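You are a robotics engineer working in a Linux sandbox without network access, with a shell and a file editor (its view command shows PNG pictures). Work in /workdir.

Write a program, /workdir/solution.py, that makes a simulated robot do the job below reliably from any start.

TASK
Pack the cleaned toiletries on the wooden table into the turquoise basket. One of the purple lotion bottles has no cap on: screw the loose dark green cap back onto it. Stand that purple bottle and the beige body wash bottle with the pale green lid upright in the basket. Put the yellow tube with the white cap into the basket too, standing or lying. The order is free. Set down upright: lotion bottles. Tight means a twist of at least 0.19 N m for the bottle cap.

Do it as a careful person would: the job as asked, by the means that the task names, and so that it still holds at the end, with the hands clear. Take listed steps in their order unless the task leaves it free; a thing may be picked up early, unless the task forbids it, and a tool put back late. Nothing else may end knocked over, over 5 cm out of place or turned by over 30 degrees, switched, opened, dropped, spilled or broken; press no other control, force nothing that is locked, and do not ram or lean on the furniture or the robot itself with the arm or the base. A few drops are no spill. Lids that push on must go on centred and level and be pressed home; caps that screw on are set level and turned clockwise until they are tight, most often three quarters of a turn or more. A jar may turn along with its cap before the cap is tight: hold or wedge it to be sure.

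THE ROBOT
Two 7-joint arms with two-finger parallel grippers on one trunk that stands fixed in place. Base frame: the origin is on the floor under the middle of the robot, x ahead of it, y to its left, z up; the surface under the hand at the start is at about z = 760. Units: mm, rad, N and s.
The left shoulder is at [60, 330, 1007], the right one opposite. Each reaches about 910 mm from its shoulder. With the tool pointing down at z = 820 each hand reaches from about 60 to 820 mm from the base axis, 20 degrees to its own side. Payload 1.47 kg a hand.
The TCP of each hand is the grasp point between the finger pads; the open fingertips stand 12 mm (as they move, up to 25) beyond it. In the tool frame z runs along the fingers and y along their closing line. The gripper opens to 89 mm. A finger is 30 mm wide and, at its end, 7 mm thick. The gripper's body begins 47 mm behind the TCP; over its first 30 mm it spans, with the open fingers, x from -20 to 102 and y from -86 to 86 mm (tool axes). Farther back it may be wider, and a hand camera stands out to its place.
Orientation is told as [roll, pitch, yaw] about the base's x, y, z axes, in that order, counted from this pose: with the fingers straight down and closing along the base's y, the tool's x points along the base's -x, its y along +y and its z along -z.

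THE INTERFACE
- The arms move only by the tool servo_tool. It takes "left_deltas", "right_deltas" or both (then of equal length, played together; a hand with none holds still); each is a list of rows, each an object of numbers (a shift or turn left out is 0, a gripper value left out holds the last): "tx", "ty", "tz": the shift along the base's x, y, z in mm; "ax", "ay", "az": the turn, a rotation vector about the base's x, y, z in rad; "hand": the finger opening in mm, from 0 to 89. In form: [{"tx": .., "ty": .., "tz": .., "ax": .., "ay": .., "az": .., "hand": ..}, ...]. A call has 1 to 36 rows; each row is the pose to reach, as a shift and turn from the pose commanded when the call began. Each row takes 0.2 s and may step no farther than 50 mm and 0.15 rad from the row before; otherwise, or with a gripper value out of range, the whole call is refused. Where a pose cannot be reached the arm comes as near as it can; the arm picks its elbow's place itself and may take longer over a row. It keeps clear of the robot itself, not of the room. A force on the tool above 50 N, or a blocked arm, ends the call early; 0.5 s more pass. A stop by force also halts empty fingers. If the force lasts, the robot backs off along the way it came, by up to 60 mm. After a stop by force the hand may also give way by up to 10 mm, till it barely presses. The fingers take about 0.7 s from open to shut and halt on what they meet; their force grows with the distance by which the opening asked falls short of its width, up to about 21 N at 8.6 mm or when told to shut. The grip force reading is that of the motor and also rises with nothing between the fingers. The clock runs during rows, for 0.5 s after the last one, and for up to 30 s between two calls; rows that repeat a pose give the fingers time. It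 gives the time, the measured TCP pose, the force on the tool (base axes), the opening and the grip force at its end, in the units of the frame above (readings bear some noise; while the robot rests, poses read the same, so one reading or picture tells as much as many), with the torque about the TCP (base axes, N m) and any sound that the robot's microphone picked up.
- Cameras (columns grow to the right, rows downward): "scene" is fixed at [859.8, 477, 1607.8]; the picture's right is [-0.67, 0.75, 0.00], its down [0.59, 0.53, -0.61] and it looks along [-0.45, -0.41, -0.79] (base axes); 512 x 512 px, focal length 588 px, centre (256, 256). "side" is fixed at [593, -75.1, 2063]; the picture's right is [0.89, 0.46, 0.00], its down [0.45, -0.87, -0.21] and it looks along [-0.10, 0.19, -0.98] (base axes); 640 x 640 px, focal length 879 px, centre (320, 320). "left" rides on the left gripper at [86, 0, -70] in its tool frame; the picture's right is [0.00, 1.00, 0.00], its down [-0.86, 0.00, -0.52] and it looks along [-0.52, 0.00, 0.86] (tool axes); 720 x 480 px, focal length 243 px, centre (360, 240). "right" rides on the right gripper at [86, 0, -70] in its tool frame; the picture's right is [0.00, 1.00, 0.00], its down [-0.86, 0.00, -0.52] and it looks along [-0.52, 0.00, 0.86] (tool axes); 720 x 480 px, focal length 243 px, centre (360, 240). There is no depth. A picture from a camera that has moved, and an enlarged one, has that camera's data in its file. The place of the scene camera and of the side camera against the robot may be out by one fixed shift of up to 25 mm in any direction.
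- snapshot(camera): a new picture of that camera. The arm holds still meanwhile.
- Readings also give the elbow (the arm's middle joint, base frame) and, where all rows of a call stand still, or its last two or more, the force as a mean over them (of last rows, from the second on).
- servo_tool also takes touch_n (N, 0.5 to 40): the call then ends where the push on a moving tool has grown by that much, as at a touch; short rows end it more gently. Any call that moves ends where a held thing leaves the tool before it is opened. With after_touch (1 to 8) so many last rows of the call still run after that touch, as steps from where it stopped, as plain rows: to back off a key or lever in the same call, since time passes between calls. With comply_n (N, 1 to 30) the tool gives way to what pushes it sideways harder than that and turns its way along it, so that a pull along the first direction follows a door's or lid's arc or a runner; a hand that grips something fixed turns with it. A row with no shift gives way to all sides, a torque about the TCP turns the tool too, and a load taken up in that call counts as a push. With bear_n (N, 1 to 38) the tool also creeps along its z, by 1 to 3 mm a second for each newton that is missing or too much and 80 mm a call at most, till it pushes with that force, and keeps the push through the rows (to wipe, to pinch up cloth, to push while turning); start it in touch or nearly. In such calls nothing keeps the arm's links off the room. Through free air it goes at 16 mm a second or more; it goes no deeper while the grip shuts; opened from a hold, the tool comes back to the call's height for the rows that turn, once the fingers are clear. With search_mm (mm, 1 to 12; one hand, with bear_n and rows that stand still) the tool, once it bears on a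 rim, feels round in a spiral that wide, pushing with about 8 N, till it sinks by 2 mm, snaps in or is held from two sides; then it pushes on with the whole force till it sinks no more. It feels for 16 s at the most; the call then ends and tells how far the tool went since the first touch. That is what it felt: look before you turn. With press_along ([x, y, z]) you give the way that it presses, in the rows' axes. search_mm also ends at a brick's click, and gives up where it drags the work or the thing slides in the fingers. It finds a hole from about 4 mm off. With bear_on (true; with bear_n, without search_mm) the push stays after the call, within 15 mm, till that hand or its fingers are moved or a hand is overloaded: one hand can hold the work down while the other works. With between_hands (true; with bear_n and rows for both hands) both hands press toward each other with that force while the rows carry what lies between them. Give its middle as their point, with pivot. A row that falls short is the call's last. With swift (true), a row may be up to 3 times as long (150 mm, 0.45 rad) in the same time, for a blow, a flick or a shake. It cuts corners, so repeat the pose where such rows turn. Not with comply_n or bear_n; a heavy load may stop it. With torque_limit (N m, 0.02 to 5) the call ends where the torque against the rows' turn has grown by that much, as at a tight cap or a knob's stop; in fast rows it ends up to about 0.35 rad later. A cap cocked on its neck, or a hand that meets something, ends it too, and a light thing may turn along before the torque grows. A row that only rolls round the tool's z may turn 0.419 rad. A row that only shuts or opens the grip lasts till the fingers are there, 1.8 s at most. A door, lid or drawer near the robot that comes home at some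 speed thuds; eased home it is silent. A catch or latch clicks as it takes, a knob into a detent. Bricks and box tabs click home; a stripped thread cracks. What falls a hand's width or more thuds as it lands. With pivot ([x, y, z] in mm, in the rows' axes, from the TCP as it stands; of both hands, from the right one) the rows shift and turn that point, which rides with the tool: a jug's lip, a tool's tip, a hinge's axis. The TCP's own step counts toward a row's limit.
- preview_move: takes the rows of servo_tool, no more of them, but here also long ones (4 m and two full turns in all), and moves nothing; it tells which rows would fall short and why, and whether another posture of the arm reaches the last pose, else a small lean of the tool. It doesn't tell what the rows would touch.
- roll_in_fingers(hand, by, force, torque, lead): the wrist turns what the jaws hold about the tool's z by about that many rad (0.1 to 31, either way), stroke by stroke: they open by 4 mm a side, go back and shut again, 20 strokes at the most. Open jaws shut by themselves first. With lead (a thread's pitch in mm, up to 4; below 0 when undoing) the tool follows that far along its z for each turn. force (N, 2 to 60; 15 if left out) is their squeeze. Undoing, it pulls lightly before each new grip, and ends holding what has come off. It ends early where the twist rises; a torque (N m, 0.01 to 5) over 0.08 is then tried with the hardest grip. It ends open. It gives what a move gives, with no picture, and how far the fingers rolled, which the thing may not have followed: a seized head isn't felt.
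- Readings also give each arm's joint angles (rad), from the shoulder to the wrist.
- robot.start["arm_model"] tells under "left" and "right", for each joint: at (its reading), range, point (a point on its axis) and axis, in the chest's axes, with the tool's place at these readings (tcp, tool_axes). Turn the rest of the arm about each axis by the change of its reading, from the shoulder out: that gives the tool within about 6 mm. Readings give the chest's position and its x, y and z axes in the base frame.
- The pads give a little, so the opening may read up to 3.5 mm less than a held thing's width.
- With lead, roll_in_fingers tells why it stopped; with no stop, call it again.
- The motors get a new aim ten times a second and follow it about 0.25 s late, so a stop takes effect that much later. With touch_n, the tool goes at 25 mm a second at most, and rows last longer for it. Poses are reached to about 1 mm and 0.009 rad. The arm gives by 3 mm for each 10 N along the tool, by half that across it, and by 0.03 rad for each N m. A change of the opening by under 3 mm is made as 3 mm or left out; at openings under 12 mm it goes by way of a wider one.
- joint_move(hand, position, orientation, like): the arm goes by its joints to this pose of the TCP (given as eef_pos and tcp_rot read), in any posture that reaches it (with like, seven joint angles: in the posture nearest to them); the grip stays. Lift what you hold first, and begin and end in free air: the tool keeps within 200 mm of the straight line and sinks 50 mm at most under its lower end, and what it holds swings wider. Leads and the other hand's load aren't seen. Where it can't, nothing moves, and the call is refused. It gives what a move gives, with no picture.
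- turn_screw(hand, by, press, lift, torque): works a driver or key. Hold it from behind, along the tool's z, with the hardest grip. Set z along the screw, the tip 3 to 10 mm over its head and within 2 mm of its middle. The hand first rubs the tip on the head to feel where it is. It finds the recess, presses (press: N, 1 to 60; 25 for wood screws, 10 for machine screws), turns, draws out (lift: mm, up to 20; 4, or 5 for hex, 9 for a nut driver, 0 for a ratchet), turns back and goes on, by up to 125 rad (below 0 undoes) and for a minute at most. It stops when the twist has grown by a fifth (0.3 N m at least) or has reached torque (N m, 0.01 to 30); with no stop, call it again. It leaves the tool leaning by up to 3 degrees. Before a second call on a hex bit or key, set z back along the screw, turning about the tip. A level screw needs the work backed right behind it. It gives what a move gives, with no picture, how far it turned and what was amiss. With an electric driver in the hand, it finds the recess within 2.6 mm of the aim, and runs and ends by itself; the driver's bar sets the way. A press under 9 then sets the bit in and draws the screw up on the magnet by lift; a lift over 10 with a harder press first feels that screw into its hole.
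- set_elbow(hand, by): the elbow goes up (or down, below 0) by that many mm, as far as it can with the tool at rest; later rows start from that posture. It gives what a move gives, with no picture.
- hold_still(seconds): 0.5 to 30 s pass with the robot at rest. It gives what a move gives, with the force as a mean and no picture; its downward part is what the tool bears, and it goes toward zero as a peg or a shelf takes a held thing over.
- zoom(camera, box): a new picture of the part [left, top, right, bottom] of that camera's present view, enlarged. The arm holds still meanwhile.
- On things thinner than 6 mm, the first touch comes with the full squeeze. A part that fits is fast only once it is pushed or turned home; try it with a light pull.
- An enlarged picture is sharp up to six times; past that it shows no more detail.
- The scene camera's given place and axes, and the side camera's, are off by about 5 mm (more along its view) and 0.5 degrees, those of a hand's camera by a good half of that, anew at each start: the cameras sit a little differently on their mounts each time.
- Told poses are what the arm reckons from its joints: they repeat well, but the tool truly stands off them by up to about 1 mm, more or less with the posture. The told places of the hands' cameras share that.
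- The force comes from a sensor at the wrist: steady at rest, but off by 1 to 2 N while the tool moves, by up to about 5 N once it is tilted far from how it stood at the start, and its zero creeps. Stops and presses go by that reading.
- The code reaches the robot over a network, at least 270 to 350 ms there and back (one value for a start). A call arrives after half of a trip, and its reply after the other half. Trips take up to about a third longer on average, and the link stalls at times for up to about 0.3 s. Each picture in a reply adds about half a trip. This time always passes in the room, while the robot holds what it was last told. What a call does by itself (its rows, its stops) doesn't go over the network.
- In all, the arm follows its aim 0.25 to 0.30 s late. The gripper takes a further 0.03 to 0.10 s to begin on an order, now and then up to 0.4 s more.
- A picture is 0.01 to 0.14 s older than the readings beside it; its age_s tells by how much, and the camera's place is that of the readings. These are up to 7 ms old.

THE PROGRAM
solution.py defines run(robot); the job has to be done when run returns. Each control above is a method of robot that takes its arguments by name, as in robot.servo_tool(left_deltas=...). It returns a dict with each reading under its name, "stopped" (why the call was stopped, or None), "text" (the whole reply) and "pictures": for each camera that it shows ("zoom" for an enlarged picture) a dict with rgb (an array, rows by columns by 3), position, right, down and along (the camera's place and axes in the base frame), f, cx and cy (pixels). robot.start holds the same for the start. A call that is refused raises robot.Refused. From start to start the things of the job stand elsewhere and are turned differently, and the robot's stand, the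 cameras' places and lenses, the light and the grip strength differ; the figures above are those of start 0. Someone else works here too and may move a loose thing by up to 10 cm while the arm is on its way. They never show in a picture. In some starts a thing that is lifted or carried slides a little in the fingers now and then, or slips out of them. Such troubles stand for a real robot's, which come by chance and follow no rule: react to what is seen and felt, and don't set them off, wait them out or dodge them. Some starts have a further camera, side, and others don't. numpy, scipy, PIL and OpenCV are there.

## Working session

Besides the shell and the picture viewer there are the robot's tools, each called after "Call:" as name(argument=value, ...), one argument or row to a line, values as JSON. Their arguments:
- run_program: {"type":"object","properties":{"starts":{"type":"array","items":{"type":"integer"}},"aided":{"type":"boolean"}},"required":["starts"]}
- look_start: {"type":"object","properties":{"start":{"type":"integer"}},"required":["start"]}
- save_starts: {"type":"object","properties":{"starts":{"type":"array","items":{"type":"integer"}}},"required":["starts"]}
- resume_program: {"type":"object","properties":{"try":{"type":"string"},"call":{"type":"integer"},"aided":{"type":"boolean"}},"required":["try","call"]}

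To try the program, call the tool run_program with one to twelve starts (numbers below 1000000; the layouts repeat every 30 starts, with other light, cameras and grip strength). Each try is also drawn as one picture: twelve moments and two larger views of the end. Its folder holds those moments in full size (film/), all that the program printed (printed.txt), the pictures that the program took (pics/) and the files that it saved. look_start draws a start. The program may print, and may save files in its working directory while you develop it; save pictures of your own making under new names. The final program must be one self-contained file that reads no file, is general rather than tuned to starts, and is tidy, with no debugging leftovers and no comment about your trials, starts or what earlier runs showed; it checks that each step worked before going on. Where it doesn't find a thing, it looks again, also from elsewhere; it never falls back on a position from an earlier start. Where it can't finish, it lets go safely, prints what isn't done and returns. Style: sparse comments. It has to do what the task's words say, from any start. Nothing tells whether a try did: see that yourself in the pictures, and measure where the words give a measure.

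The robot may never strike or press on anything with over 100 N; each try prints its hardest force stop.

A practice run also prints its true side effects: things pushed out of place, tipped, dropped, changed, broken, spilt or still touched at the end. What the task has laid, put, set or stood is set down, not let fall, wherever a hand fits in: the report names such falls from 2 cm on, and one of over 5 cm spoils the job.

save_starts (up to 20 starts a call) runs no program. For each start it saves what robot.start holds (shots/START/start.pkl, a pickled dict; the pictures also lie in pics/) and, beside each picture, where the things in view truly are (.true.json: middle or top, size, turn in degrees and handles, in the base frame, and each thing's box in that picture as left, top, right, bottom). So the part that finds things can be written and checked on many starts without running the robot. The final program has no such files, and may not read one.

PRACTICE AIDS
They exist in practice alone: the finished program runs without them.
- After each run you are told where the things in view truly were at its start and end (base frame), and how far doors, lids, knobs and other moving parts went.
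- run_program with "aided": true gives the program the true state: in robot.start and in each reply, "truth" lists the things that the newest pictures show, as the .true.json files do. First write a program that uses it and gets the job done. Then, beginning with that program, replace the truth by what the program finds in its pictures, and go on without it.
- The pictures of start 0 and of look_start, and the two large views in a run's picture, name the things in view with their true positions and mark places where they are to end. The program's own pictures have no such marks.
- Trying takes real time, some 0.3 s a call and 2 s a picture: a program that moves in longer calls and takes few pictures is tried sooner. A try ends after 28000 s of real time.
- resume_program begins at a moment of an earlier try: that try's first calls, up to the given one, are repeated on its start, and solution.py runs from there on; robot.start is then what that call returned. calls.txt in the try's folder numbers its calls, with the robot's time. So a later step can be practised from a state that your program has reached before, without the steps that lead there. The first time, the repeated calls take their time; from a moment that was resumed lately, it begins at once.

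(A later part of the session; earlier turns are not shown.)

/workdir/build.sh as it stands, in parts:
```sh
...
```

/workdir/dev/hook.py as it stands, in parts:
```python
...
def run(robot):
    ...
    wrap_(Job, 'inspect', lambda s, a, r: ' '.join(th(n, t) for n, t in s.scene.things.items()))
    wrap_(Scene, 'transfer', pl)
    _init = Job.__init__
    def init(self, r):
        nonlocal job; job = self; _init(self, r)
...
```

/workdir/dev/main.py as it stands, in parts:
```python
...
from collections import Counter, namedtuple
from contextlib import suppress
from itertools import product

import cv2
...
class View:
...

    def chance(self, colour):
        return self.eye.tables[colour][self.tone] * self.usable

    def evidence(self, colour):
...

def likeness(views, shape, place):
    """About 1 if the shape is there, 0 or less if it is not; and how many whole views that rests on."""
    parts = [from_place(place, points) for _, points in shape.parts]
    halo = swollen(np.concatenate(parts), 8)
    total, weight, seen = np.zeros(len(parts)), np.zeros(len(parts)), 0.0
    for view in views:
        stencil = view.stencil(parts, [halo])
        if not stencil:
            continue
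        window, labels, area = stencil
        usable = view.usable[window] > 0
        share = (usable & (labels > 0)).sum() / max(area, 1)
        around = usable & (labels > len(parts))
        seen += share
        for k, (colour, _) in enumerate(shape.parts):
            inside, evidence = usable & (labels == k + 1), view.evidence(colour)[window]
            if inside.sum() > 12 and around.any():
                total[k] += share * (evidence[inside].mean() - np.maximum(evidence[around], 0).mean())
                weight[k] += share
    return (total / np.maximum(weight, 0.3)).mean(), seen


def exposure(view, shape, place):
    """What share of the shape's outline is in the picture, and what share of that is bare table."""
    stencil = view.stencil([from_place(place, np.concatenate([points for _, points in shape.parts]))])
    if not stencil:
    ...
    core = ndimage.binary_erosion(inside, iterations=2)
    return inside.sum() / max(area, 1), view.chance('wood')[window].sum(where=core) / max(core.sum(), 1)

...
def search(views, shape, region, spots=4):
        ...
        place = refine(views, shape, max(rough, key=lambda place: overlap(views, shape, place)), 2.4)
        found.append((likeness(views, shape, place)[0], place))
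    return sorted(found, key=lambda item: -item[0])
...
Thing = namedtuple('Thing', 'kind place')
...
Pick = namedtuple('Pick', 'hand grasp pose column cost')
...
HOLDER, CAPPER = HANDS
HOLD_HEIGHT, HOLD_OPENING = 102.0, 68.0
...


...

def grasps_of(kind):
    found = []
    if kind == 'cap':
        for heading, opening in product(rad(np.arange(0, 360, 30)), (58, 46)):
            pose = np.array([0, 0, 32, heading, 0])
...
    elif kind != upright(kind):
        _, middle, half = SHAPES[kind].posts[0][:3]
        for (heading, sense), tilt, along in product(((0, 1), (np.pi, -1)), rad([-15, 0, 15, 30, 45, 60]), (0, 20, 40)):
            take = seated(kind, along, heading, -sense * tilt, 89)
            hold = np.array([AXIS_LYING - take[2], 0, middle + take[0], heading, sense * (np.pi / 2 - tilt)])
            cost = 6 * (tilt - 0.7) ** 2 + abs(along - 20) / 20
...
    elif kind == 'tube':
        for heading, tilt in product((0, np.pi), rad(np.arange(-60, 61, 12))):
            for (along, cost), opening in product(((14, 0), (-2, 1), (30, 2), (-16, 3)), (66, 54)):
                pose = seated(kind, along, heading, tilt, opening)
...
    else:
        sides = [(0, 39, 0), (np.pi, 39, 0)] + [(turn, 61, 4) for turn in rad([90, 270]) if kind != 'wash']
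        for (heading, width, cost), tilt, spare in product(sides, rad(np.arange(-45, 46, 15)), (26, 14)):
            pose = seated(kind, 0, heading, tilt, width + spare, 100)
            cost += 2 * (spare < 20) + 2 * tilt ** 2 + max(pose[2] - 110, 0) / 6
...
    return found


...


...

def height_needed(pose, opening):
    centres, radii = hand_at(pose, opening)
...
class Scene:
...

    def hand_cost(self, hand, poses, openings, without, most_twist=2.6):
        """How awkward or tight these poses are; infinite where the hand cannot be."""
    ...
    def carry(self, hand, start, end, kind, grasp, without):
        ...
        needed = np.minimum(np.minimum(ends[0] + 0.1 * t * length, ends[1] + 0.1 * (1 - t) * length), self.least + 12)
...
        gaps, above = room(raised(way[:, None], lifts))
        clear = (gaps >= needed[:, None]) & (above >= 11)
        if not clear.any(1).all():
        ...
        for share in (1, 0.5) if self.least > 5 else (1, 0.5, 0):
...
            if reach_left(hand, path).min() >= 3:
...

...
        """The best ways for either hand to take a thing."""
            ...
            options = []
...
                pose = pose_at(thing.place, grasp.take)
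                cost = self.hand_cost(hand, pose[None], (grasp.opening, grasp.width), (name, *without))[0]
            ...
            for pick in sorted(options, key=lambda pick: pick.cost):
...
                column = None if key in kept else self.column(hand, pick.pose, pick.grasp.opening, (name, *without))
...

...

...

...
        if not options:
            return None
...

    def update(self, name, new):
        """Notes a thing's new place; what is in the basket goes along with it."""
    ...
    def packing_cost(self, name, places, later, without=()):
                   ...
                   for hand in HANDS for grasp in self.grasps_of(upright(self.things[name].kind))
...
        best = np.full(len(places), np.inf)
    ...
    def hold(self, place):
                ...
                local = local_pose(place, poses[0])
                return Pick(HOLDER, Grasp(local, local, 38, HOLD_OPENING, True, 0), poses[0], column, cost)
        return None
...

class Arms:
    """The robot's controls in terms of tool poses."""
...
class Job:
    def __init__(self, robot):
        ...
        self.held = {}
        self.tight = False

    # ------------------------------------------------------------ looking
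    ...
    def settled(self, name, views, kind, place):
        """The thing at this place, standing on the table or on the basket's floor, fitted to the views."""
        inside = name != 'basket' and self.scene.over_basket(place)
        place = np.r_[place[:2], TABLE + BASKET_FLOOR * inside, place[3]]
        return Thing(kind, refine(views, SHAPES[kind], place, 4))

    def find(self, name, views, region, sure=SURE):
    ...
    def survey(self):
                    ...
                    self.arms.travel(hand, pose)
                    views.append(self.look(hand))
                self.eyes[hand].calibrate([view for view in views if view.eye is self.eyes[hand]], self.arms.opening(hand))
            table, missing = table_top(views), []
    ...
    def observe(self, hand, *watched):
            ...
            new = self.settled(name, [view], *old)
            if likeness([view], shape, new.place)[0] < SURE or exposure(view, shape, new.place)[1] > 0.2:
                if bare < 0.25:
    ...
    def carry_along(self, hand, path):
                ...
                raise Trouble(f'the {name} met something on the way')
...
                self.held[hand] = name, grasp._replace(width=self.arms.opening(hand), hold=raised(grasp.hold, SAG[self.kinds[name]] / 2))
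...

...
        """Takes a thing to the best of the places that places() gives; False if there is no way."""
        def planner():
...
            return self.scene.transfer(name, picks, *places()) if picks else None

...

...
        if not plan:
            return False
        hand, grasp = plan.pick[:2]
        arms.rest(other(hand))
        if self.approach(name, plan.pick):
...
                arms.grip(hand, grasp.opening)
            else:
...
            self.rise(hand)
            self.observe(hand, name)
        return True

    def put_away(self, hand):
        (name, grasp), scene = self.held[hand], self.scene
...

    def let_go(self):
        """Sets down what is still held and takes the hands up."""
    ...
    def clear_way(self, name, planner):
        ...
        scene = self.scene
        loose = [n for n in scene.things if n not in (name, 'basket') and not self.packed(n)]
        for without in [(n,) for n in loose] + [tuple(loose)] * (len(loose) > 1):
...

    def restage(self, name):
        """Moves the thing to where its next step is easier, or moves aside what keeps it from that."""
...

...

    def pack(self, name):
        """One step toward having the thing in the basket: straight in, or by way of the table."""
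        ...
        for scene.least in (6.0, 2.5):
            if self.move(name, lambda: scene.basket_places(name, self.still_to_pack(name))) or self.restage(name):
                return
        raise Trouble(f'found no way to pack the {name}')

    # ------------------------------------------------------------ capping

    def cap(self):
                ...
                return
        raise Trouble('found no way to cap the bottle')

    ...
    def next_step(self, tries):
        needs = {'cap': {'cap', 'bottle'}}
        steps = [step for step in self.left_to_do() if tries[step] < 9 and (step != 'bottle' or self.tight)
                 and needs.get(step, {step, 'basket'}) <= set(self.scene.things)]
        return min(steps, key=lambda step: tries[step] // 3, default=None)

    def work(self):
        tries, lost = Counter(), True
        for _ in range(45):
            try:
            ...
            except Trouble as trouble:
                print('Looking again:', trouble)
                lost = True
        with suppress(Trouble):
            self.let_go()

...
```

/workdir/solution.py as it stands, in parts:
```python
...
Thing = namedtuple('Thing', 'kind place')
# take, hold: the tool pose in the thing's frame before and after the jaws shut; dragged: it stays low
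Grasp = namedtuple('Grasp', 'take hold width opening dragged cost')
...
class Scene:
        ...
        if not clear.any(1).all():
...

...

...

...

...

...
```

```bash
cd /workdir && cat dev/ed.py && cd dev && python - <<'E'
from ed import *
sub(P3, "# take, hold: the tool pose in the thing's frame before and after the jaws shut; dragged: it stays low\nGrasp = namedtuple('Grasp', 'take hold width opening dragged cost')",
 "# take, hold: the tool pose in the frame of the thing as it is found and as it is put down; firm: fit for lifting\nGrasp = namedtuple('Grasp', 'take hold width opening firm cost')")
s=open(P3).read()
a=s.index("def grasps_of(kind):"); b=s.index("def height_needed")
s=s[:a]+'''def grasps_of(kind):
    found = []
    if kind == 'cap':
        for heading, opening in product(rad(np.arange(0, 360, 30)), (58, 46)):
            pose = np.array([0, 0, 32, heading, 0])
            found.append(Grasp(pose, pose, 32, opening, True, 2 * (opening < 50)))
    elif kind != upright(kind):
        _, middle, half = SHAPES[kind].posts[0][:3]
        for (heading, sense), tilt, along in product(((0, 1), (np.pi, -1)), rad([-15, 0, 15, 30, 45, 60]), (0, 20, 40)):
            take = seated(kind, along, heading, -sense * tilt, 89)
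            hold = np.array([AXIS_LYING - take[2], 0, middle + take[0], heading, sense * (np.pi / 2 - tilt)])
            cost = 6 * (tilt - 0.7) ** 2 + abs(along - 20) / 20
            found.append(Grasp(take, hold, 2 * half - 2, min(2 * half + 20, 89), True, cost))
    elif kind == 'tube':
        for heading, tilt in product((0, np.pi), rad(np.arange(-60, 61, 12))):
            for (along, cost), opening in product(((14, 0), (-2, 1), (30, 2), (-16, 3)), (66, 54)):
                pose = seated(kind, along, heading, tilt, opening)
                found.append(Grasp(pose, pose, 42, opening, True, cost + 2 * (opening < 60) + 2 * tilt ** 2))
            steep = tilt * np.cos(heading) > 0.8
            for along, skew in product((-42, -36, -30, -20, 45)[0 if steep else 2:], rad([0, -12, 12])):
                pose = seated(kind, along, heading + skew, tilt, 70)
                found.append(Grasp(pose, pose, 40, 58 + 45 * abs(skew), False, 8 + abs(along) / 10 + 8 * abs(skew)))
    else:
        sides = [(0, 39, 0), (np.pi, 39, 0)] + [(turn, 61, 4) for turn in rad([90, 270]) if kind != 'wash']
        for (heading, width, cost), tilt, spare in product(sides, rad(np.arange(-45, 46, 15)), (26, 14)):
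            pose = seated(kind, 0, heading, tilt, width + spare, 100)
            cost += 2 * (spare < 20) + 2 * tilt ** 2 + max(pose[2] - 110, 0) / 6
            found.append(Grasp(pose, pose, width, width + spare, True, cost))
    return found


def toe_offset(tilt):
    """How far ahead of the TCP the shut fingertips meet a lying thing, and the TCP's height for that."""
    return 24.5 * np.sin(tilt) - 15 * np.cos(tilt) * (tilt > 0.3), 3.5 + 24.5 * np.cos(tilt) + 15 * np.sin(tilt)


def pushed(kind, place, toes, ways):
    """The places that a lying thing passes as a fingertip goes from each toe along its way."""
    places, passed = np.tile(place, (len(toes), 1)), []
    for share in np.linspace(0, 1, 31)[1:]:
        at = toes + share * ways
        gap, *beside = thing_gap(kind, places, at[:, None] + [[0, 0, 0], [1, 0, 0], [0, 1, 0]]).T
        normal, arm = gap - beside, (at - places[:, :3]).T
        lever = (arm[0] * normal[1] - arm[1] * normal[0]) / GYRATION
        give = np.maximum(TOE - gap, 0) / (1 + lever ** 2)
        places = places + (give * [*normal, 0 * give, lever / GYRATION]).T
        passed.append(places)
    return np.stack(passed[9::10], 1)


'''+s[b:]
open(P3,'w').write(s)
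sub(P3,"HOLD_HEIGHT, HOLD_OPENING = 102.0, 68.0\n","HOLD_HEIGHT, HOLD_OPENING = 102.0, 68.0\nTOE, GYRATION = 7.0, 45.0\n")
sub(P3,"lifts = np.array([5.0]) if grasp.dragged else np.arange(20.0, 250, 14)","lifts = np.arange(20.0, 250, 14)")
sub(P3,"(above >= min(lifts[0] - 4, 11))","(above >= 11)")
sub(P3,"""            spare = 0 if grasp.dragged else share * SAG[kind] * np.where(lift > lifts[0], 1, 0.5)
            path = raised(way, lift + spare)""","""            path = raised(way, lift + share * SAG[kind] * np.where(lift > lifts[0], 1, 0.3))""")
sub(P3,"def picks(self, name, without=(), hands=HANDS, most=14):","def picks(self, name, without=(), hands=HANDS, firm=True, most=14):")
sub(P3,"""            for grasp in self.grasps_of(thing.kind):
                pose = pose_at(thing.place, grasp.take)""","""            for grasp in [grasp for grasp in self.grasps_of(thing.kind) if grasp.firm == firm]:
                pose = pose_at(thing.place, grasp.take)""")
sub(P3,"key = (*pick.grasp.take.round(1), pick.grasp.dragged)","key = tuple(pick.grasp.take.round(1))")
sub(P3,"if not grasp.dragged and grasp.opening > grasp.width + 20]","if grasp.firm and grasp.opening > grasp.width + 20]")
sub(P3,"Grasp(local, local, 38, HOLD_OPENING, False, 0)","Grasp(local, local, 38, HOLD_OPENING, True, 0)")
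sub(P3,"    def update(self, name, new):",'''    def pulls(self, name, without):
        """Ways to draw a lying thing along by one end: pick, shift of the hand, places passed."""
        place = self.things[name].place
        for pick in self.picks(name, without, firm=False, most=6):
            for turn, length in product(rad([-30, 0, 30]), (40, 80, 130)):
                way = rot_z(place[3] + turn)[:, 0] * length * np.sign(pick.grasp.take[0])
                yield pick, way, place + np.outer([1 / 3, 2 / 3, 1], np.r_[way, 0])

    def pushes(self, name, without):
        """Ways to push a lying thing with the shut fingertips: pick, shift of the hand, places passed."""
        kind, place = self.things[name]
        toes = from_place(place, spread(np.arange(-112, 113, 7), np.arange(-63, 64, 7), 0, 8)[:, :3])
        toes = toes[abs(thing_gap(kind, place, toes) - TOE - 9) < 3.5]
        headings, tilts = np.array(list(product(rad(np.arange(0, 360, 15)), rad([0, 25, 40, 50, 60])))).T
        ahead, height = toe_offset(tilts)
        turned = np.c_[-ahead * np.cos(headings), -ahead * np.sin(headings), height - 8, headings, tilts]
        ways = np.array([rot_z(turn)[:, 0] * length for turn in rad(np.arange(0, 360, 22.5)) for length in (40, 65, 90)])
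        for hand, toe in product(HANDS, toes):
            poses = turned + np.r_[toe, 0, 0]
            centres, radii = hand_at(poses, 0)
            costs = self.hand_cost(hand, poses, (0,), (name, *without), 1.7) / 2
            costs[(thing_gap(kind, place, centres) - radii).min(1) < 4] = np.inf
            if np.isfinite(costs.min()):
                pose = poses[costs.argmin()]
                pick = Pick(hand, Grasp(*[local_pose(place, pose)] * 2, 0, 0, False, 0), pose, None, 12 + costs.min())
                for way, passed in zip(ways, pushed(kind, place, np.tile(toe, (len(ways), 1)), ways)):
                    if shift_between(Thing(kind, place), Thing(kind, passed[-1])) > 0.45 * np.linalg.norm(way):
                        yield pick, way, passed

    def slide(self, name, without=()):
        """The best way to pull or push a lying thing to where it is easier to take, or None."""
        kind, place = self.things[name]
        options = [*self.pulls(name, without), *self.pushes(name, without)]
        if not options:
            return None
        without, (picks, ways, passed) = (name, *without), zip(*options)
        paths = np.array([pick.pose + np.outer([1 / 3, 2 / 3, 1], np.r_[way, 0, 0]) for pick, way in zip(picks, ways)])
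        passed, hull = np.array(passed), hull_of(kind)[::2]
        ends, gaps = passed[:, -1], self.gap(from_place(passed, hull), 0, without)
        span = np.min([np.hypot(*(ends[:, :3] - SHOULDER[hand])[:, :2].T) for hand in HANDS], 0)
        costs = np.array([pick.cost / 4 for pick in picks]) + abs(span - 620) / 25 - np.minimum(gaps[:, -1], 40) / 6
        costs[gaps.min(1) < min(self.gap(from_place(place, hull), 0, without) - 3, 4)] = np.inf
        costs[(self.edge[self.cells(ends)] < 70) & ~self.over_basket(place)] = np.inf
        clear = []
        for k in np.argsort(costs)[:np.isfinite(costs).sum()]:
            if len(clear) < 120 and np.isfinite(self.hand_cost(picks[k].hand, paths[k], (picks[k].grasp.opening,), without)).all():
                clear.append(k)
        ease = np.min([grasp.cost + self.hand_cost(hand, pose_at(ends[clear], grasp.take), (grasp.opening,), without)
                       for hand in HANDS for grasp in self.grasps_of(kind)], 0)
        for cost, k in sorted(zip(costs[clear] + np.minimum(ease, 45), clear)):
            hand, grasp, pose = picks[k][:3]
            column = self.column(hand, pose, grasp.opening, without[not grasp.width:])
            retreat = self.column(hand, paths[k, -1], grasp.opening, without)
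            if column is not None and retreat is not None:
                return Plan(picks[k]._replace(column=column), ends[k], paths[k], retreat, cost)
        return None

    def update(self, name, new):''')

sub(P4,"            self.look(hand)\n            if self.arms.opening(hand) < grasp.width - 3 and not grasp.dragged:","            if self.arms.opening(hand) < grasp.width - 3:")
sub(P4,'''    def move(self, name, places, firm=False):
        """Takes a thing to the best of the places that places() gives; False if there is no way."""
        def planner():
            picks = [pick for pick in self.scene.picks(name) if not (firm and pick.grasp.dragged)]
''','''    def move(self, name, places):
        """Takes a thing to the best of the places that places() gives; False if there is no way."""
        def planner():
            picks = self.scene.picks(name)
''')
sub(P4,"    def put_away(self, hand):",'''    def slide(self, name):
        """Pulls or pushes a lying thing to where it is easier to take; False if there is no way."""
        arms, plan = self.arms, self.scene.slide(name)
        if not plan:
            return False
        hand, grasp = plan.pick[:2]
        arms.rest(other(hand))
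        if self.approach(name, plan.pick):
            self.shut_on(name, hand, grasp)
            start, shift = arms.pose(hand), plan.path[-1] - plan.pick.pose
            arms.follow(hand, raised(start + shift, 1.5 if grasp.width else 0), 5, touch_n=6)
            if grasp.width:
                arms.grip(hand, grasp.opening)
            else:
                arms.follow(hand, arms.pose(hand) - 6 * shift / np.linalg.norm(shift))
            self.scene.things[name] = self.scene.things[name]._replace(place=plan.place)
            self.rise(hand)
            self.observe(hand, name)
        return True

    def put_away(self, hand):''')
sub(P4,"loose = [n for n in scene.things if n not in (name, 'basket') and not self.packed(n)]",
       "loose = [n for n in scene.things if n not in (name, 'basket') and not self.packed(n)]")
sub(P4,"        return self.move(name, lambda: self.staging(name)) or self.clear_way(name, unblocked)\n",
'''        lies = name == 'tube' or self.scene.things[name].kind != self.kinds[name]
        return (self.move(name, lambda: self.staging(name)) or self.clear_way(name, unblocked)
                or lies and (self.slide(name) or self.clear_way(name, lambda without: self.scene.slide(name, without))))
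''')
sub(P4,"self.still_to_pack(name)), firm=True) or","self.still_to_pack(name))) or")
E
cd /workdir && sed -i "s/' drag' if g.dragged else ''/'' if g.firm else ' pull' if g.width else ' push'/" dev/hook.py dev/synth.py && ./build.sh && cat > dev/logic.py <<'E'
from synth import *
class Fake(Job):
    def __init__(s,sc):
        s.scene=sc; s.kinds={'basket':'basket','bottle':'open','wash':'wash','tube':'tube','cap':'cap'}; s.held={}; s.tight=False; s.log=[]
    def move(s,name,places):
        picks=s.scene.picks(name); p=s.scene.transfer(name,picks,*places()) if picks else None
        if not p: return False
        s.scene.things[name]=Thing(s.kinds[name],p.place); s.log.append('%s:%s%s%s(c%.0f)'%(name[0],p.pick.hand[0],'B' if s.scene.over_basket(p.place) else 'T','!' if s.scene.least<5 else '',p.cost)); return True
    def slide(s,name):
        t0=time.time(); p=s.scene.slide(name)
        if not p: return False
        old=s.scene.things[name]; s.scene.things[name]=old._replace(place=p.place); g=p.pick.grasp
        s.log.append('[%s %s%s x%.0f t%.0f reach%.0f d(%.0f %.0f %.0f) c%.0f %.0fs]'%(p.pick.hand[0],'pull' if g.width else 'push','!' if s.scene.least<5 else '',g.take[0],np.degrees(g.take[4]),reach_left(p.pick.hand,p.pick.pose),*(p.place-old.place)[:2],np.degrees((p.place-old.place)[3]),p.cost,time.time()-t0)); return True
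    def screw(s):
        sc=s.scene; neck=sc.things['bottle'].place; h=sc.hold(neck)
        sc.busy_arm=np.r_[arm_balls(HOLDER,easy_posture(HOLDER,h.pose)),np.column_stack(hand_at(h.pose,38))]
        places=spread(neck[0],neck[1],rad(np.arange(0,360,30)),TABLE+CAP_ABOVE)
        p=sc.transfer('cap',sc.picks('cap',hands=[CAPPER]),places,np.zeros(len(places))); sc.busy_arm=()
        if not p: raise Trouble('cap cannot be taken')
        s.kinds['bottle'],s.tight='capped',True; del s.kinds['cap'],sc.things['cap']; sc.things['bottle']=Thing('capped',neck); s.log.append('SCREW')
    def go(s,only=None):
        t0=time.time()
        for _ in range(16):
            left=s.left_to_do()
            if not left or (only and left[0]!=only): return 'ok '+' '.join(s.log)+' %.0fs'%(time.time()-t0)
            try: s.cap() if left[0]=='cap' else s.pack(left[0])
            except Trouble as e: return 'FAIL '+' '.join(s.log)+' '+str(e)
        return 'LOOP '+' '.join(s.log)
if __name__=='__main__':
    for i in map(int,sys.argv[2:]): print(i,Fake(scene(i)).go(sys.argv[1] if sys.argv[1]!='all' else None),flush=True)
E
cd dev && (python logic.py tube 9 11 12 13 > /tmp/a.txt 2>&1 & python logic.py tube 14 17 19 29 > /tmp/b.txt 2>&1; wait; cat /tmp/a.txt /tmp/b.txt)
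```

```text
P1,P2,P3,P4,HK=['/workdir/'+f for f in('src/p1_base.py','src/p2_vision.py','src/p3_plan.py','src/p4_act.py','dev/hook.py')]
def sub(f,a,b):
    s=open(f).read(); assert s.count(a)==1,(f,a,s.count(a)); open(f,'w').write(s.replace(a,b))
def between(f,a,b,new):
    s=open(f).read(); i=s.index(a); j=s.index(b,i) if b else len(s); open(f,'w').write(s[:i]+new+s[j:])
9 ok [r pull x-49 t-60 reach11 d(-24 -32 0) c17 0s] t:rT(c21) t:lB(c5) 4s
11 FAIL [l push x-83 t60 reach24 d(4 13 -16) c54 0s] [l push x-63 t60 reach13 d(6 17 -20) c54 0s] found no way to pack the tube
12 ok b:rT(c13) t:rT(c11) t:lB(c4) 6s
13 ok b:rT(c15) t:rB(c25) 3s
14 ok w:rT(c2) t:lB(c6) 7s
17 FAIL [r push x-87 t60 reach29 d(-2 16 -14) c55 0s] [r push x-84 t60 reach41 d(17 5 10) c57 0s] [r push x-83 t60 reach3 d(7 18 -7) c57 0s] found no way to pack the tube
19 FAIL  found no way to pack the tube
29 ok [r push x-68 t50 reach23 d(-18 -36 11) c19 0s] t:rT(c18) t:lB(c5) 5s
```

```bash
cd /workdir/dev && cat > t1.py <<'E'
from synth import *
for i,h in((11,'left'),(17,'right'),(19,'left')):
    sc=scene(i); pl=sc.things['tube'].place; print('start',i)
    for along in(-50,-44,-38,-30):
        row=[]
        for skew in(0,12,24,33):
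            best=None
            for tilt in range(30,72,3):
                sg=-1 if i!=19 else 1
                pose=pose_at(pl,seated('tube',along,rad(sg*skew),rad(tilt),70)); op=58+45*rad(skew)
                r=reach_left(h,pose); g=sc.gap(*hand_at(pose,op),('tube',))
                if best is None or min(r,g)>best[0]: best=(min(r,g),tilt,r,g)
            row.append('s%d: t%d r%.0f g%.0f'%(skew,*best[1:]))
        print(' ',along,' | '.join(row))
E
python t1.py
```

```text
start 11
  -50 s0: t69 r11 g36 | s12: t60 r9 g23 | s24: t60 r9 g14 | s33: t60 r9 g9
  -44 s0: t69 r5 g36 | s12: t60 r4 g24 | s24: t60 r4 g15 | s33: t66 r4 g5
  -38 s0: t69 r-0 g36 | s12: t60 r-1 g26 | s24: t60 r-1 g17 | s33: t69 r0 g1
  -30 s0: t69 r-8 g37 | s12: t60 r-9 g30 | s24: t60 r-9 g21 | s33: t69 r-7 g-2
start 17
  -50 s0: t66 r-9 g-5 | s12: t66 r7 g6 | s24: t69 r11 g9 | s33: t45 r-2 g-7
  -44 s0: t69 r-11 g-4 | s12: t69 r4 g8 | s24: t69 r6 g4 | s33: t45 r-7 g-8
  -38 s0: t69 r-15 g1 | s12: t69 r-1 g13 | s24: t69 r1 g-0 | s33: t48 r-7 g-10
  -30 s0: t69 r-21 g9 | s12: t69 r-7 g15 | s24: t69 r-5 g-5 | s33: t51 r-10 g-12
start 19
  -50 s0: t36 r-7 g-8 | s12: t33 r-1 g-8 | s24: t30 r-1 g-4 | s33: t30 r0 g-4
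  -44 s0: t39 r-5 g-8 | s12: t33 r-5 g-8 | s24: t30 r-6 g-4 | s33: t30 r-4 g-4
  -38 s0: t42 r-4 g-9 | s12: t33 r-10 g-8 | s24: t33 r-3 g-8 | s33: t33 r-1 g-8
  -30 s0: t45 r-6 g-8 | s12: t36 r-9 g-13 | s24: t33 r-9 g-8 | s33: t33 r-7 g-8
```

```bash
cd /workdir/dev && cat > t1.py <<'E'
from synth import *
sc=scene(19); pl=sc.things['tube'].place; h='left'; print(sc.things['basket'].place, pl)
for along,side in((-58,22),(-50,28),(-44,30),(-35,31),(-50,-28),(-35,-31),(-20,-33),(0,-33),(-76,0)):
    toe=from_place(pl,np.array([[along,side,0.]]))[0]; best=[]
    for hd in range(-90,70,5):
        for tilt in range(0,80,3):
            a,z=toe_offset(rad(tilt)); pose=np.r_[toe[:2]-a*np.array([np.cos(rad(hd)),np.sin(rad(hd))]),760+z,rad(hd),rad(tilt)]
            c,r=hand_at(pose,0); g=thing_gap('basket',sc.things['basket'].place,c)-r
            best.append((min(reach_left(h,pose),g.min()),hd,tilt,reach_left(h,pose),g.min(),*hand_balls(0)[g.argmin()]))
    print(along,side,np.round(max(best),0))
for along in (-44,-36,-28):
  best=[]
  for skew in range(-30,46,5):
    for tilt in range(0,80,3):
      for op in (56,):
        o=op+45*abs(rad(skew)); pose=pose_at(pl,seated('tube',along,rad(skew),rad(tilt),70)); c,r=hand_at(pose,o); g=thing_gap('basket',sc.things['basket'].place,c)-r
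        best.append((min(reach_left(h,pose),g.min()),skew,tilt,reach_left(h,pose),g.min(),*hand_balls(o)[g.argmin()]))
  print('pinch',along,np.round(max(best),0))
E
python t1.py
```

```text
[666.         188.         760.          -2.61799388] [ 9.15000000e+02  1.14000000e+02  7.60000000e+02 -8.20304748e-01]
-58 22 [ -4. -55.  54.  -1.  -4.   0.  22. -88.  31.]
-50 28 [  -3.  -55.   66.   -3.   -2.    0.   14. -160.   40.]
-44 30 [  -2.  -50.   57.   -2.   -1.    0.   14. -120.   38.]
-35 31 [ -3.  15.  48.  -2.  -3.   0. -22. -88.  31.]
-50 -28 [  6.  35.  78.  13.   6.   0. -44. -45.  10.]
-35 -31 [ 15.  30.  69.  17.  15.   0. -44. -45.  10.]
-20 -33 [ 16.  20.  54.  16.  18.   0. -22. -88.  31.]
0 -33 [  15.   10.   57.   17.   15.    0.  -14. -160.   40.]
-76 0 [  4. -10.  27.   7.   4. -12. -13. -59.  12.]
pinch -44 [ -4.  35.  30.  -4.  -4. -47.  10. -94.  13.]
pinch -36 [ -8.  45.  33.  -5.  -8. -47. -10. -94.  13.]
pinch -28 [ -4.  45.  36.  -4.  -4. -47. -10. -94.  13.]
```

```bash
cd /workdir/dev && python - <<'E'
from ed import *
between(P3,"            steep = tilt * np.cos(heading) > 0.8","    else:\n        sides",'''        ends = [*product((-30, -20, 45), (0, np.pi), range(-60, 61, 12)), *product((-37, -40), [0], (48, 56)), *product((-41, -44, -47), [0], [63])]
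        for (along, heading, tilt), skew in product(ends, rad([0, -10, 10, -20, 20])):
            pose = seated(kind, along, heading + skew, rad(tilt), 70)
            found.append(Grasp(pose, pose, 40, 58 + 45 * abs(skew), False, 8 + abs(along) / 10 + 12 * abs(skew)))
''')
sub(P3,"        for cost, k in sorted(zip(costs[clear] + np.minimum(ease, 45), clear)):\n","        for cost, k in sorted(zip(costs[clear] + ease, clear))[:np.isfinite(ease).sum()]:\n")
sub(P3,'''            hand, grasp, pose = picks[k][:3]
            column = self.column(hand, pose, grasp.opening, without[not grasp.width:])
            retreat = self.column(hand, paths[k, -1], grasp.opening, without)
            if column is not None and retreat is not None:
                return Plan(picks[k]._replace(column=column), ends[k], paths[k], retreat, cost)
        return None
''','''            plan = self.slide_plan(picks[k], paths[k], ends[k], cost, without)
            if plan:
                return plan
        return None

    def slide_plan(self, pick, path, place, cost, without):
        hand, grasp, pose = pick[:3]
        column = self.column(hand, pose, grasp.opening, without if grasp.width else without[1:])
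        retreat = self.column(hand, path[-1], grasp.opening, without)
        return None if column is None or retreat is None else Plan(pick._replace(column=column), place, path, retreat, cost)

    def basket_shifts(self, name):
        """Plans to draw the basket a little away from a thing, with the shut fingers on its inner wall."""
        basket, hull = self.things['basket'].place, hull_of('basket')
        spots = from_place(basket, np.array([(90 * x, 52 * y, 52.0) for x, y in product((-1, 0, 1), repeat=2) if x or y]))
        headings, tilts = np.array(list(product(rad(np.arange(0, 360, 30)), rad([0, 20])))).T
        for spot in sorted(spots, key=lambda spot: -np.linalg.norm(spot - self.things[name].place[:3]))[:5]:
            way = np.r_[(spot - basket[:3])[:2], 0, 0] / np.hypot(*(spot - basket[:3])[:2])
            poses = np.c_[np.tile(spot + [0, 0, 24], (len(tilts), 1)), headings, tilts]
            costs = [self.hand_cost(hand, poses, (0,), ()) for hand in HANDS]
            side, k = np.unravel_index(np.argmin(costs), np.shape(costs))
            if np.isfinite(costs[side][k]) and self.gap(from_place(basket + 45 * way, hull), 0, ('basket', *self.contents())) > 5:
                pick = Pick(HANDS[side], Grasp(*[local_pose(basket, poses[k])] * 2, 0, 0, False, 0), poses[k], None, 0.0)
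                plan = self.slide_plan(pick, poses[k] + np.outer([25, 52], np.r_[way, 0]), basket + 32 * way, 0.0, ('basket',))
                if plan:
                    yield plan

    def changed(self, name, place):
        """A copy of the scene with this thing at another place."""
        scene = copy(self)
        scene.things = dict(self.things)
        scene.update(name, self.things[name]._replace(place=place))
        return scene
''')
sub(P1,"from contextlib import suppress\n","from contextlib import suppress\nfrom copy import copy\n")
sub(P4,'''    def slide(self, name):
        """Pulls or pushes a lying thing to where it is easier to take; False if there is no way."""
        arms, plan = self.arms, self.scene.slide(name)
        if not plan:
            return False
        hand, grasp = plan.pick[:2]
''','''    def slide(self, name, plan):
        """Pulls or pushes a thing over the table; False if there is no plan for it."""
        if not plan:
            return False
        arms, (hand, grasp) = self.arms, plan.pick[:2]
''')
sub(P4,"            self.scene.things[name] = self.scene.things[name]._replace(place=plan.place)\n","            self.scene.update(name, self.scene.things[name]._replace(place=plan.place))\n")
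between(P4,"    def restage(self, name):","    def pack(self, name):",'''    def shift_basket(self, name):
        """Draws the basket aside, once and only a little, where that frees the thing."""
        scene = self.scene
        if self.basket_shifted or 'basket' not in scene.things or scene.picks(name):
            return False
        for plan in scene.basket_shifts(name):
            trial = scene.changed('basket', plan.place)
            if trial.picks(name) or trial.slide(name):
                self.basket_shifted = True
                return self.slide('basket', plan)
        return False

    def restage(self, name):
        """Moves the thing to where its next step is easier, or moves aside what keeps it from that."""
        scene = self.scene

        def unblocked(without):
            picks = scene.picks(name, without)
            return picks and scene.transfer(name, picks, *self.staging(name, without), without)

        return (self.move(name, lambda: self.staging(name)) or self.clear_way(name, unblocked)
                or self.slide(name, scene.slide(name)) or self.clear_way(name, lambda without: scene.slide(name, without))
                or self.shift_basket(name))

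''')
sub(P4,"        self.tight = False\n","        self.tight = self.basket_shifted = False\n")
sub(P3,"""        options = [*self.pulls(name, without), *self.pushes(name, without)]
""","""        options = [*self.pulls(name, without), *self.pushes(name, without)] if points_of(kind)[:, 2].max() < 50 else []
""")
sub(P3,"""        if not options:
            return None
        without, (picks""","""        if not options:
            return None
        without, (picks""")
s=open('logic.py').read()
s=s.replace("""    def slide(s,name):
        t0=time.time(); p=s.scene.slide(name)
""","""    def slide(s,name,p):
        t0=time.time()
""").replace("s.tight=False;","s.tight=s.basket_shifted=False;").replace("'[%s %s%s x","'[%s %s %s%s x").replace("%(p.pick.hand[0],'pull'","%(name[:2],p.pick.hand[0],'pull'").replace(" c%.0f %.0fs]'"," c%.0f]'").replace(",p.cost,time.time()-t0))",",p.cost))")
open('logic.py','w').write(s)
E
cd .. && ./build.sh && cd dev && (python logic.py tube 9 11 12 13 > /tmp/a.txt 2>&1 & python logic.py tube 14 17 19 29 > /tmp/b.txt 2>&1; wait; cat /tmp/a.txt /tmp/b.txt)
```

```text
9 ok [tu r pull x-37 t-60 reach4 d(-24 -32 0) c18] t:rT(c21) t:lB(c5) 4s
11 ok [tu l pull x-54 t63 reach7 d(-129 -18 0) c7] t:lB(c16) 2s
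12 ok b:rT(c13) t:rT(c11) t:lB(c4) 6s
13 ok b:rT(c15) t:rB(c25) 3s
14 ok w:rT(c2) t:lB(c6) 6s
17 ok [tu r pull x-54 t63 reach7 d(-36 -18 0) c24] t:rT(c26) t:lB(c6) 4s
19 ok [ba l push x90 t20 reach278 d(-32 0 0) c0] t:lT(c26) t:lB(c6) 5s
29 ok [tu r push x-68 t50 reach23 d(-18 -36 11) c19] t:rT(c18) t:lB(c5) 5s
```

```bash
cd /workdir/dev && cat > t2.py <<'E'
from shots import *
S=load('012_start15'); ns=[n for n in S if 53<n<68]; print(ns)
ims=[]; views=[S[n][2] for n in ns]; T=S[ns[-1]][3]; print(T['tube'])
pl=tplace(T,'tube'); pl[2]=760
for n in ns:
    j,h,v,T,rgb=S[n]; px,_=v.project(pl[None,:3]); c=np.clip(px[0].astype(int),[80,60],[640,420])
    im=draw(v,rgb,[Thing('tube',pl)],False); ims.append(cv2.resize(im[c[1]-60:c[1]+60,c[0]-80:c[0]+80],None,fx=3,fy=3,interpolation=cv2.INTER_CUBIC)); print(n,likeness([v],SHAPES['tube'],pl))
print(likeness(views,SHAPES['tube'],pl)); print([(round(s,2),np.round(p,1)) for s,p in search(views,SHAPES['tube'],around(pl,170))])
save(ims,3)
E
python t2.py
```

```text
[55, 57, 59, 61, 63, 65, 67]
(709.0, 65.0, 780.0, 67.0, 90)
55 (np.float64(0.006688050925731659), np.float64(1.0323992165789069))
57 (np.float64(-0.032749250531196594), np.float64(1.029997890670525))
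59 (np.float64(-0.10235466808080673), np.float64(1.0509384621628988))
61 (np.float64(0.43818099796772003), np.float64(0.9982974688827395))
63 (np.float64(0.5257219970226288), np.float64(1.0357225508220216))
65 (np.float64(0.5345233082771301), np.float64(1.0547460997675266))
67 (np.float64(-0.15025750547647476), np.float64(1.0281312352455363))
(np.float64(0.17383169867159867), np.float64(7.230232924130155))
[(np.float64(0.25), array([713. ,  70.7, 760. ,   5.8])), (np.float64(-0.15), array([696. , 255.2, 760. ,   4.6])), (np.float64(-0.49), array([480.3,  60. , 760. ,   1.2])), (np.float64(-0.49), array([480. ,  60.4, 760. ,   1.2]))]
```

View /workdir/view/a.png

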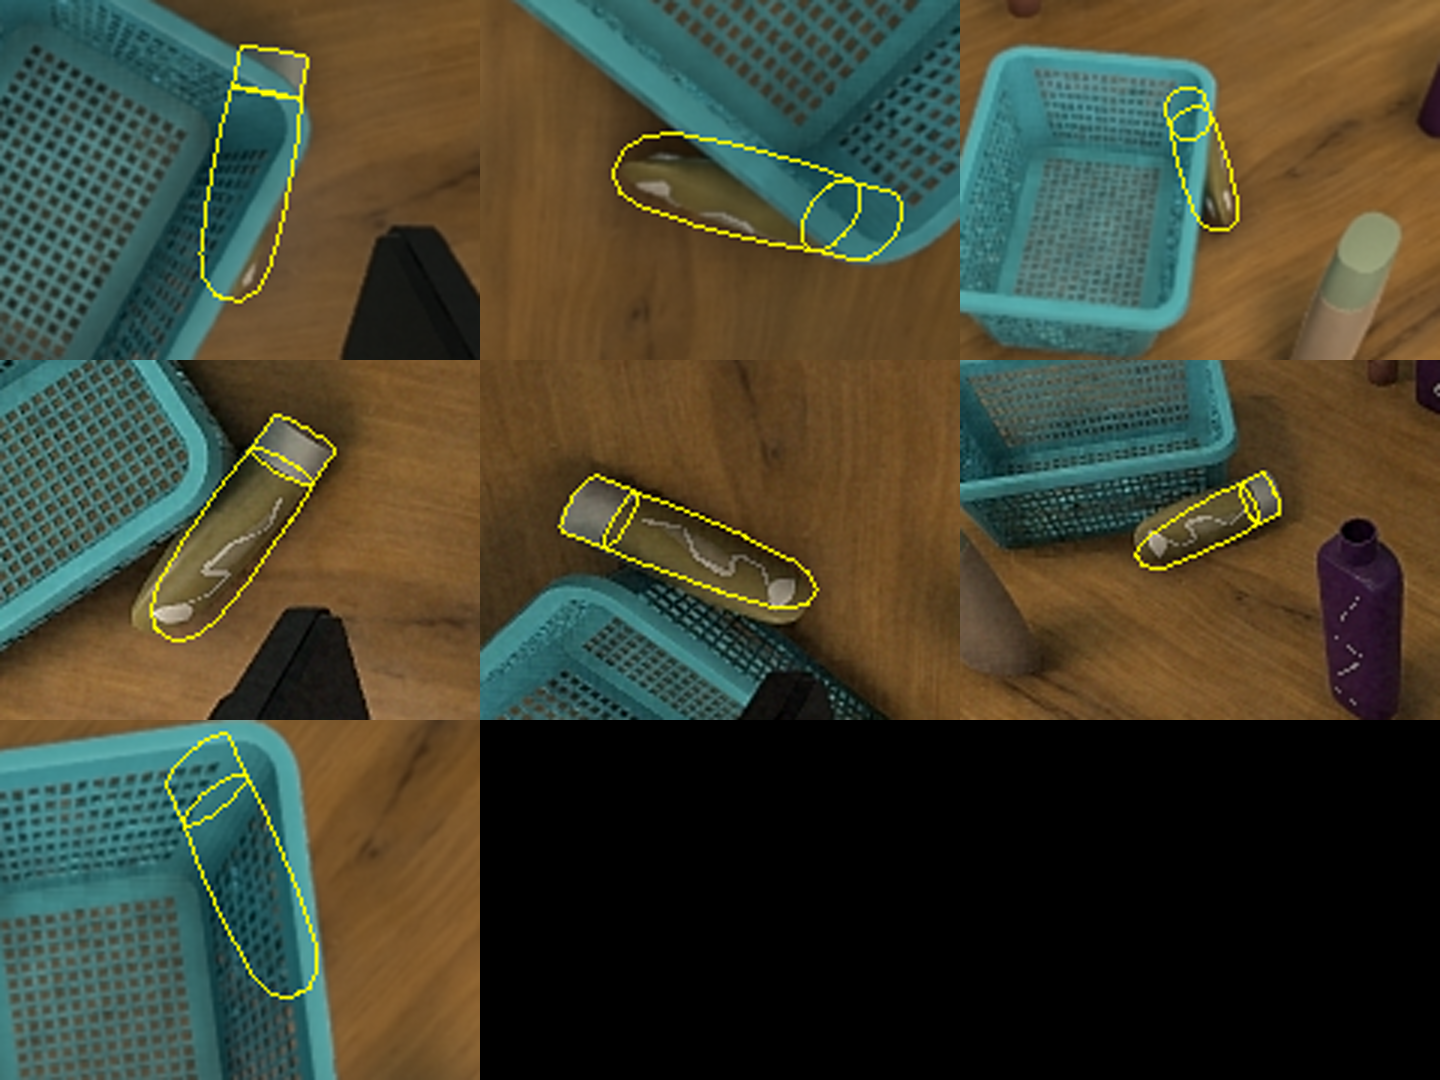

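```bash
cd /workdir/dev && python - <<'E'
from ed import *
sub(P2,'''    def chance(self, colour):
        return self.eye.tables[colour][self.tone] * self.usable
''','''    def chance(self, colour, window=np.s_[:, :]):
        return self.eye.tables[colour][self.tone[window]] * self.usable[window]
''')
between(P2,"def likeness(views, shape, place):","def exposure",'''def likeness(views, shape, place):
    """About 1 if the shape is there, 0 or less if it is not; views count as far as nothing hides it."""
    parts = [from_place(place, points) for _, points in shape.parts]
    halo = swollen(np.concatenate(parts), 8)
    in_front = {'turquoise', 'purple'} - set(dict(shape.parts))
    total, weight = np.zeros(len(parts)), np.zeros(len(parts))
    for view in views:
        stencil = view.stencil(parts, [halo])
        if not stencil:
            continue
        window, labels, area = stencil
        usable = view.usable[window] > 0
        unhidden = usable & (sum(view.chance(colour, window) for colour in in_front) < 0.5)
        share = (usable & (labels > 0)).sum() / max(area, 1)
        beside = usable & (labels > len(parts))
        for k, (colour, _) in enumerate(shape.parts):
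            inside, evidence = usable & (labels == k + 1), view.evidence(colour)[window]
            if inside.sum() > 12 and beside.any():
                trust = share * unhidden[inside].mean() ** 2
                total[k] += trust * (evidence[inside].mean() - np.maximum(evidence[beside], 0).mean())
                weight[k] += trust
    return (total / np.maximum(weight, 0.3)).mean()


''')
sub(P2,"found.append((likeness(views, shape, place)[0], place))","found.append((likeness(views, shape, place), place))")
sub(P2,"view.chance('wood')[window].sum(where=core)","view.chance('wood', window).sum(where=core)")
sub(P4,"likeness([view], shape, new.place)[0] < SURE","likeness([view], shape, new.place) < SURE")

between(P4,"    def put_away(self, hand):","    def let_go(self):",'''    def put_away(self, hand):
        """Sets the load down right where it is, or else on the nearest open spot."""
        (name, grasp), scene = self.held[hand], self.scene
        kind, place = self.kinds[name], place_under(self.arms.pose(hand), grasp.hold)
        scene.things[name] = Thing(kind, place)
        below = scene.standing(name, place)
        level = abs(self.arms.pose(hand)[4] - grasp.hold[4]) < 0.05
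        if level and scene.is_free(name, below) and np.isfinite(scene.put_cost(name, hand, grasp, below[None])[0]):
            return self.set_down(hand, below)
        for scene.least in (6.0, 2.5):
            plan = scene.transfer(name, [self.holding(hand)], *scene.table_places(name))
            if plan:
                return self.deliver(name, plan, lambda: scene.table_places(name))
        self.carry(hand, raised(self.arms.pose(hand), -300), 5, touch_n=3)
        del self.held[hand]

''')
sub(P4,'''        inside = name != 'basket' and self.scene.over_basket(place)
        place = np.r_[place[:2], TABLE + BASKET_FLOOR * inside, place[3]]
        return Thing(kind, refine(views, SHAPES[kind], place, 4))
''','''        return Thing(kind, refine(views, SHAPES[kind], self.scene.standing(name, place), 4))
''')
sub(P3,"    def hand_cost(self, hand,",'''    def standing(self, name, place):
        return np.r_[place[:2], TABLE + BASKET_FLOOR * (name != 'basket' and self.over_basket(place)), place[3]]

    def is_free(self, name, place):
        outline = from_place(place, hull_of(upright(self.things[name].kind)))
        return self.gap(outline, 0, (name,)) > 2 and self.edge[self.cells(outline)].min() > 10

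    def hand_cost(self, hand,''')
sub(P4,'''                return
        raise Trouble(f'found no way to pack the {name}')
''','''                return
        if not self.unpack(name):
            raise NoWay(f'found no way to pack the {name}')

    def unpack(self, name):
        """Takes a thing out of the basket again if there is no room left for this one."""
        others = [n for n in ('bottle', 'wash', 'tube') if n != name and n in self.scene.contents()]
        if not others or np.isfinite(self.staging(name)[1]).any():
            return False
        return any(self.move(n, lambda: self.scene.table_places(n)) for n in others)
''')
sub(P4,"raise Trouble('found no way to cap the bottle')","raise NoWay('found no way to cap the bottle')")
sub(P4,"class Arms:",'''class NoWay(Trouble):
    """No motion was found for a step."""


class Arms:''')
sub(P4,"if tries[step] < 9 and","if tries[step] < 14 and")
sub(P4,"        return min(steps, key=lambda step: tries[step] // 3, default=None)\n","        return steps[0] if steps else None\n")
sub(P4,"""                print('Looking again:', trouble)
""","""                print('Looking again:', trouble)
                if isinstance(trouble, NoWay):
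                    tries[step] += 5
""")
sub(P4,"for _ in range(45):","for _ in range(60):")
sub(HK,"    wrap_(Scene, 'transfer', pl)\n","""    wrap_(Scene, 'transfer', pl)
    wrap_(Job, 'slide', lambda s, a, r: a[1] and 'done ' + pl(s, (a[0], [], []), a[1]))
""")
E
cd .. && ./build.sh dev && cd dev && sed -i 's/ims.append(cv2.resize.*; print/print/; s/^save.*//' t2.py && python t2.py && cat vt.py | head -30
```

```text
[55, 57, 59, 61, 63, 65, 67]
(709.0, 65.0, 780.0, 67.0, 90)
55 0.027524741640792657
57 0.03578050223835143
59 -0.021948649247482594
61 0.43818099796772003
63 0.5257219970226288
65 0.5345233082771301
67 -0.00045484895407550035
0.46581418257427026
[(np.float64(0.61), array([713. ,  70.7, 760. ,   5.8])), (np.float64(-0.02), array([696. , 255.2, 760. ,   4.6])), (np.float64(-0.49), array([480.3,  60. , 760. ,   1.2])), (np.float64(-0.49), array([480. ,  60.4, 760. ,   1.2]))]
import sys,time; sys.path.insert(0,'/workdir/dev')
from data import *; from lab import *; from mont import *; from lib0 import Rof
TAB=colour_tables()
def pose5(r,h):
    R=Rof(r[h+'_tcp_rot']); y=-R[:,1]; psi=np.arctan2(-y[0],y[1]); z=R[:,2]
    return np.r_[r[h+'_eef_pos'],psi,np.arctan2(z[0]*np.cos(psi)+z[1]*np.sin(psi),-z[2])]
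def load(i,tags=('start','park','A','B'),cal=True):
    out,D=survey(i); eyes={h:Eye(TAB) for h in HANDS}; V=[]
    for tag,h,p,r in out:
        if tag not in tags: continue
        v=View(p,eyes[h],pose5(r,h)); v.tag=tag; v.hand=h; v.rgb=p['rgb']; v.r=r; V.append(v)
    for h in HANDS:
        if cal: eyes[h].calibrate([v for v in V if v.hand==h],88.8)
    for v in V: v.hide_fingers(v.r[v.hand+'_opening'])
    return V,places(D),D
PAL=dict(wood=(60,100,150),white=(255,255,255),yellow=(0,230,230),purple=(200,0,160),turquoise=(220,220,0),green=(0,200,0),beige=(160,160,255),other=(0,0,0))
def classes(v):
    im=sum(v.chance(k)[...,None]*np.array(c) for k,c in PAL.items()); im[v.usable==0]=v.rgb[v.usable==0]*.5+60
    return im.astype(np.uint8)
def crop(v,shape,pl,size=220,cls=False,pad=1.4):
    P=[from_place(pl,p) for _,p in shape.parts]; uv,z=v.project(np.concatenate(P))
    if z.min()<15: return None
    c=(uv.min(0)+uv.max(0))/2; r=max(25,np.ptp(uv,axis=0).max()/2*pad)
    if not(0<c[0]<720 and 0<c[1]<480): return None
    k=size/2/r; M=np.array([[k,0,size/2-k*c[0]],[0,k,size/2-k*c[1]]])
    im=cv2.warpAffine(classes(v) if cls else v.rgb[...,::-1].copy(),M,(size,size),flags=cv2.INTER_CUBIC)
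    for p in P: cv2.polylines(im,[cv2.convexHull(((v.project(p)[0]*k+M[:,2])*16).astype(np.int32))],True,(0,0,255),1,16,4)
    return im
```

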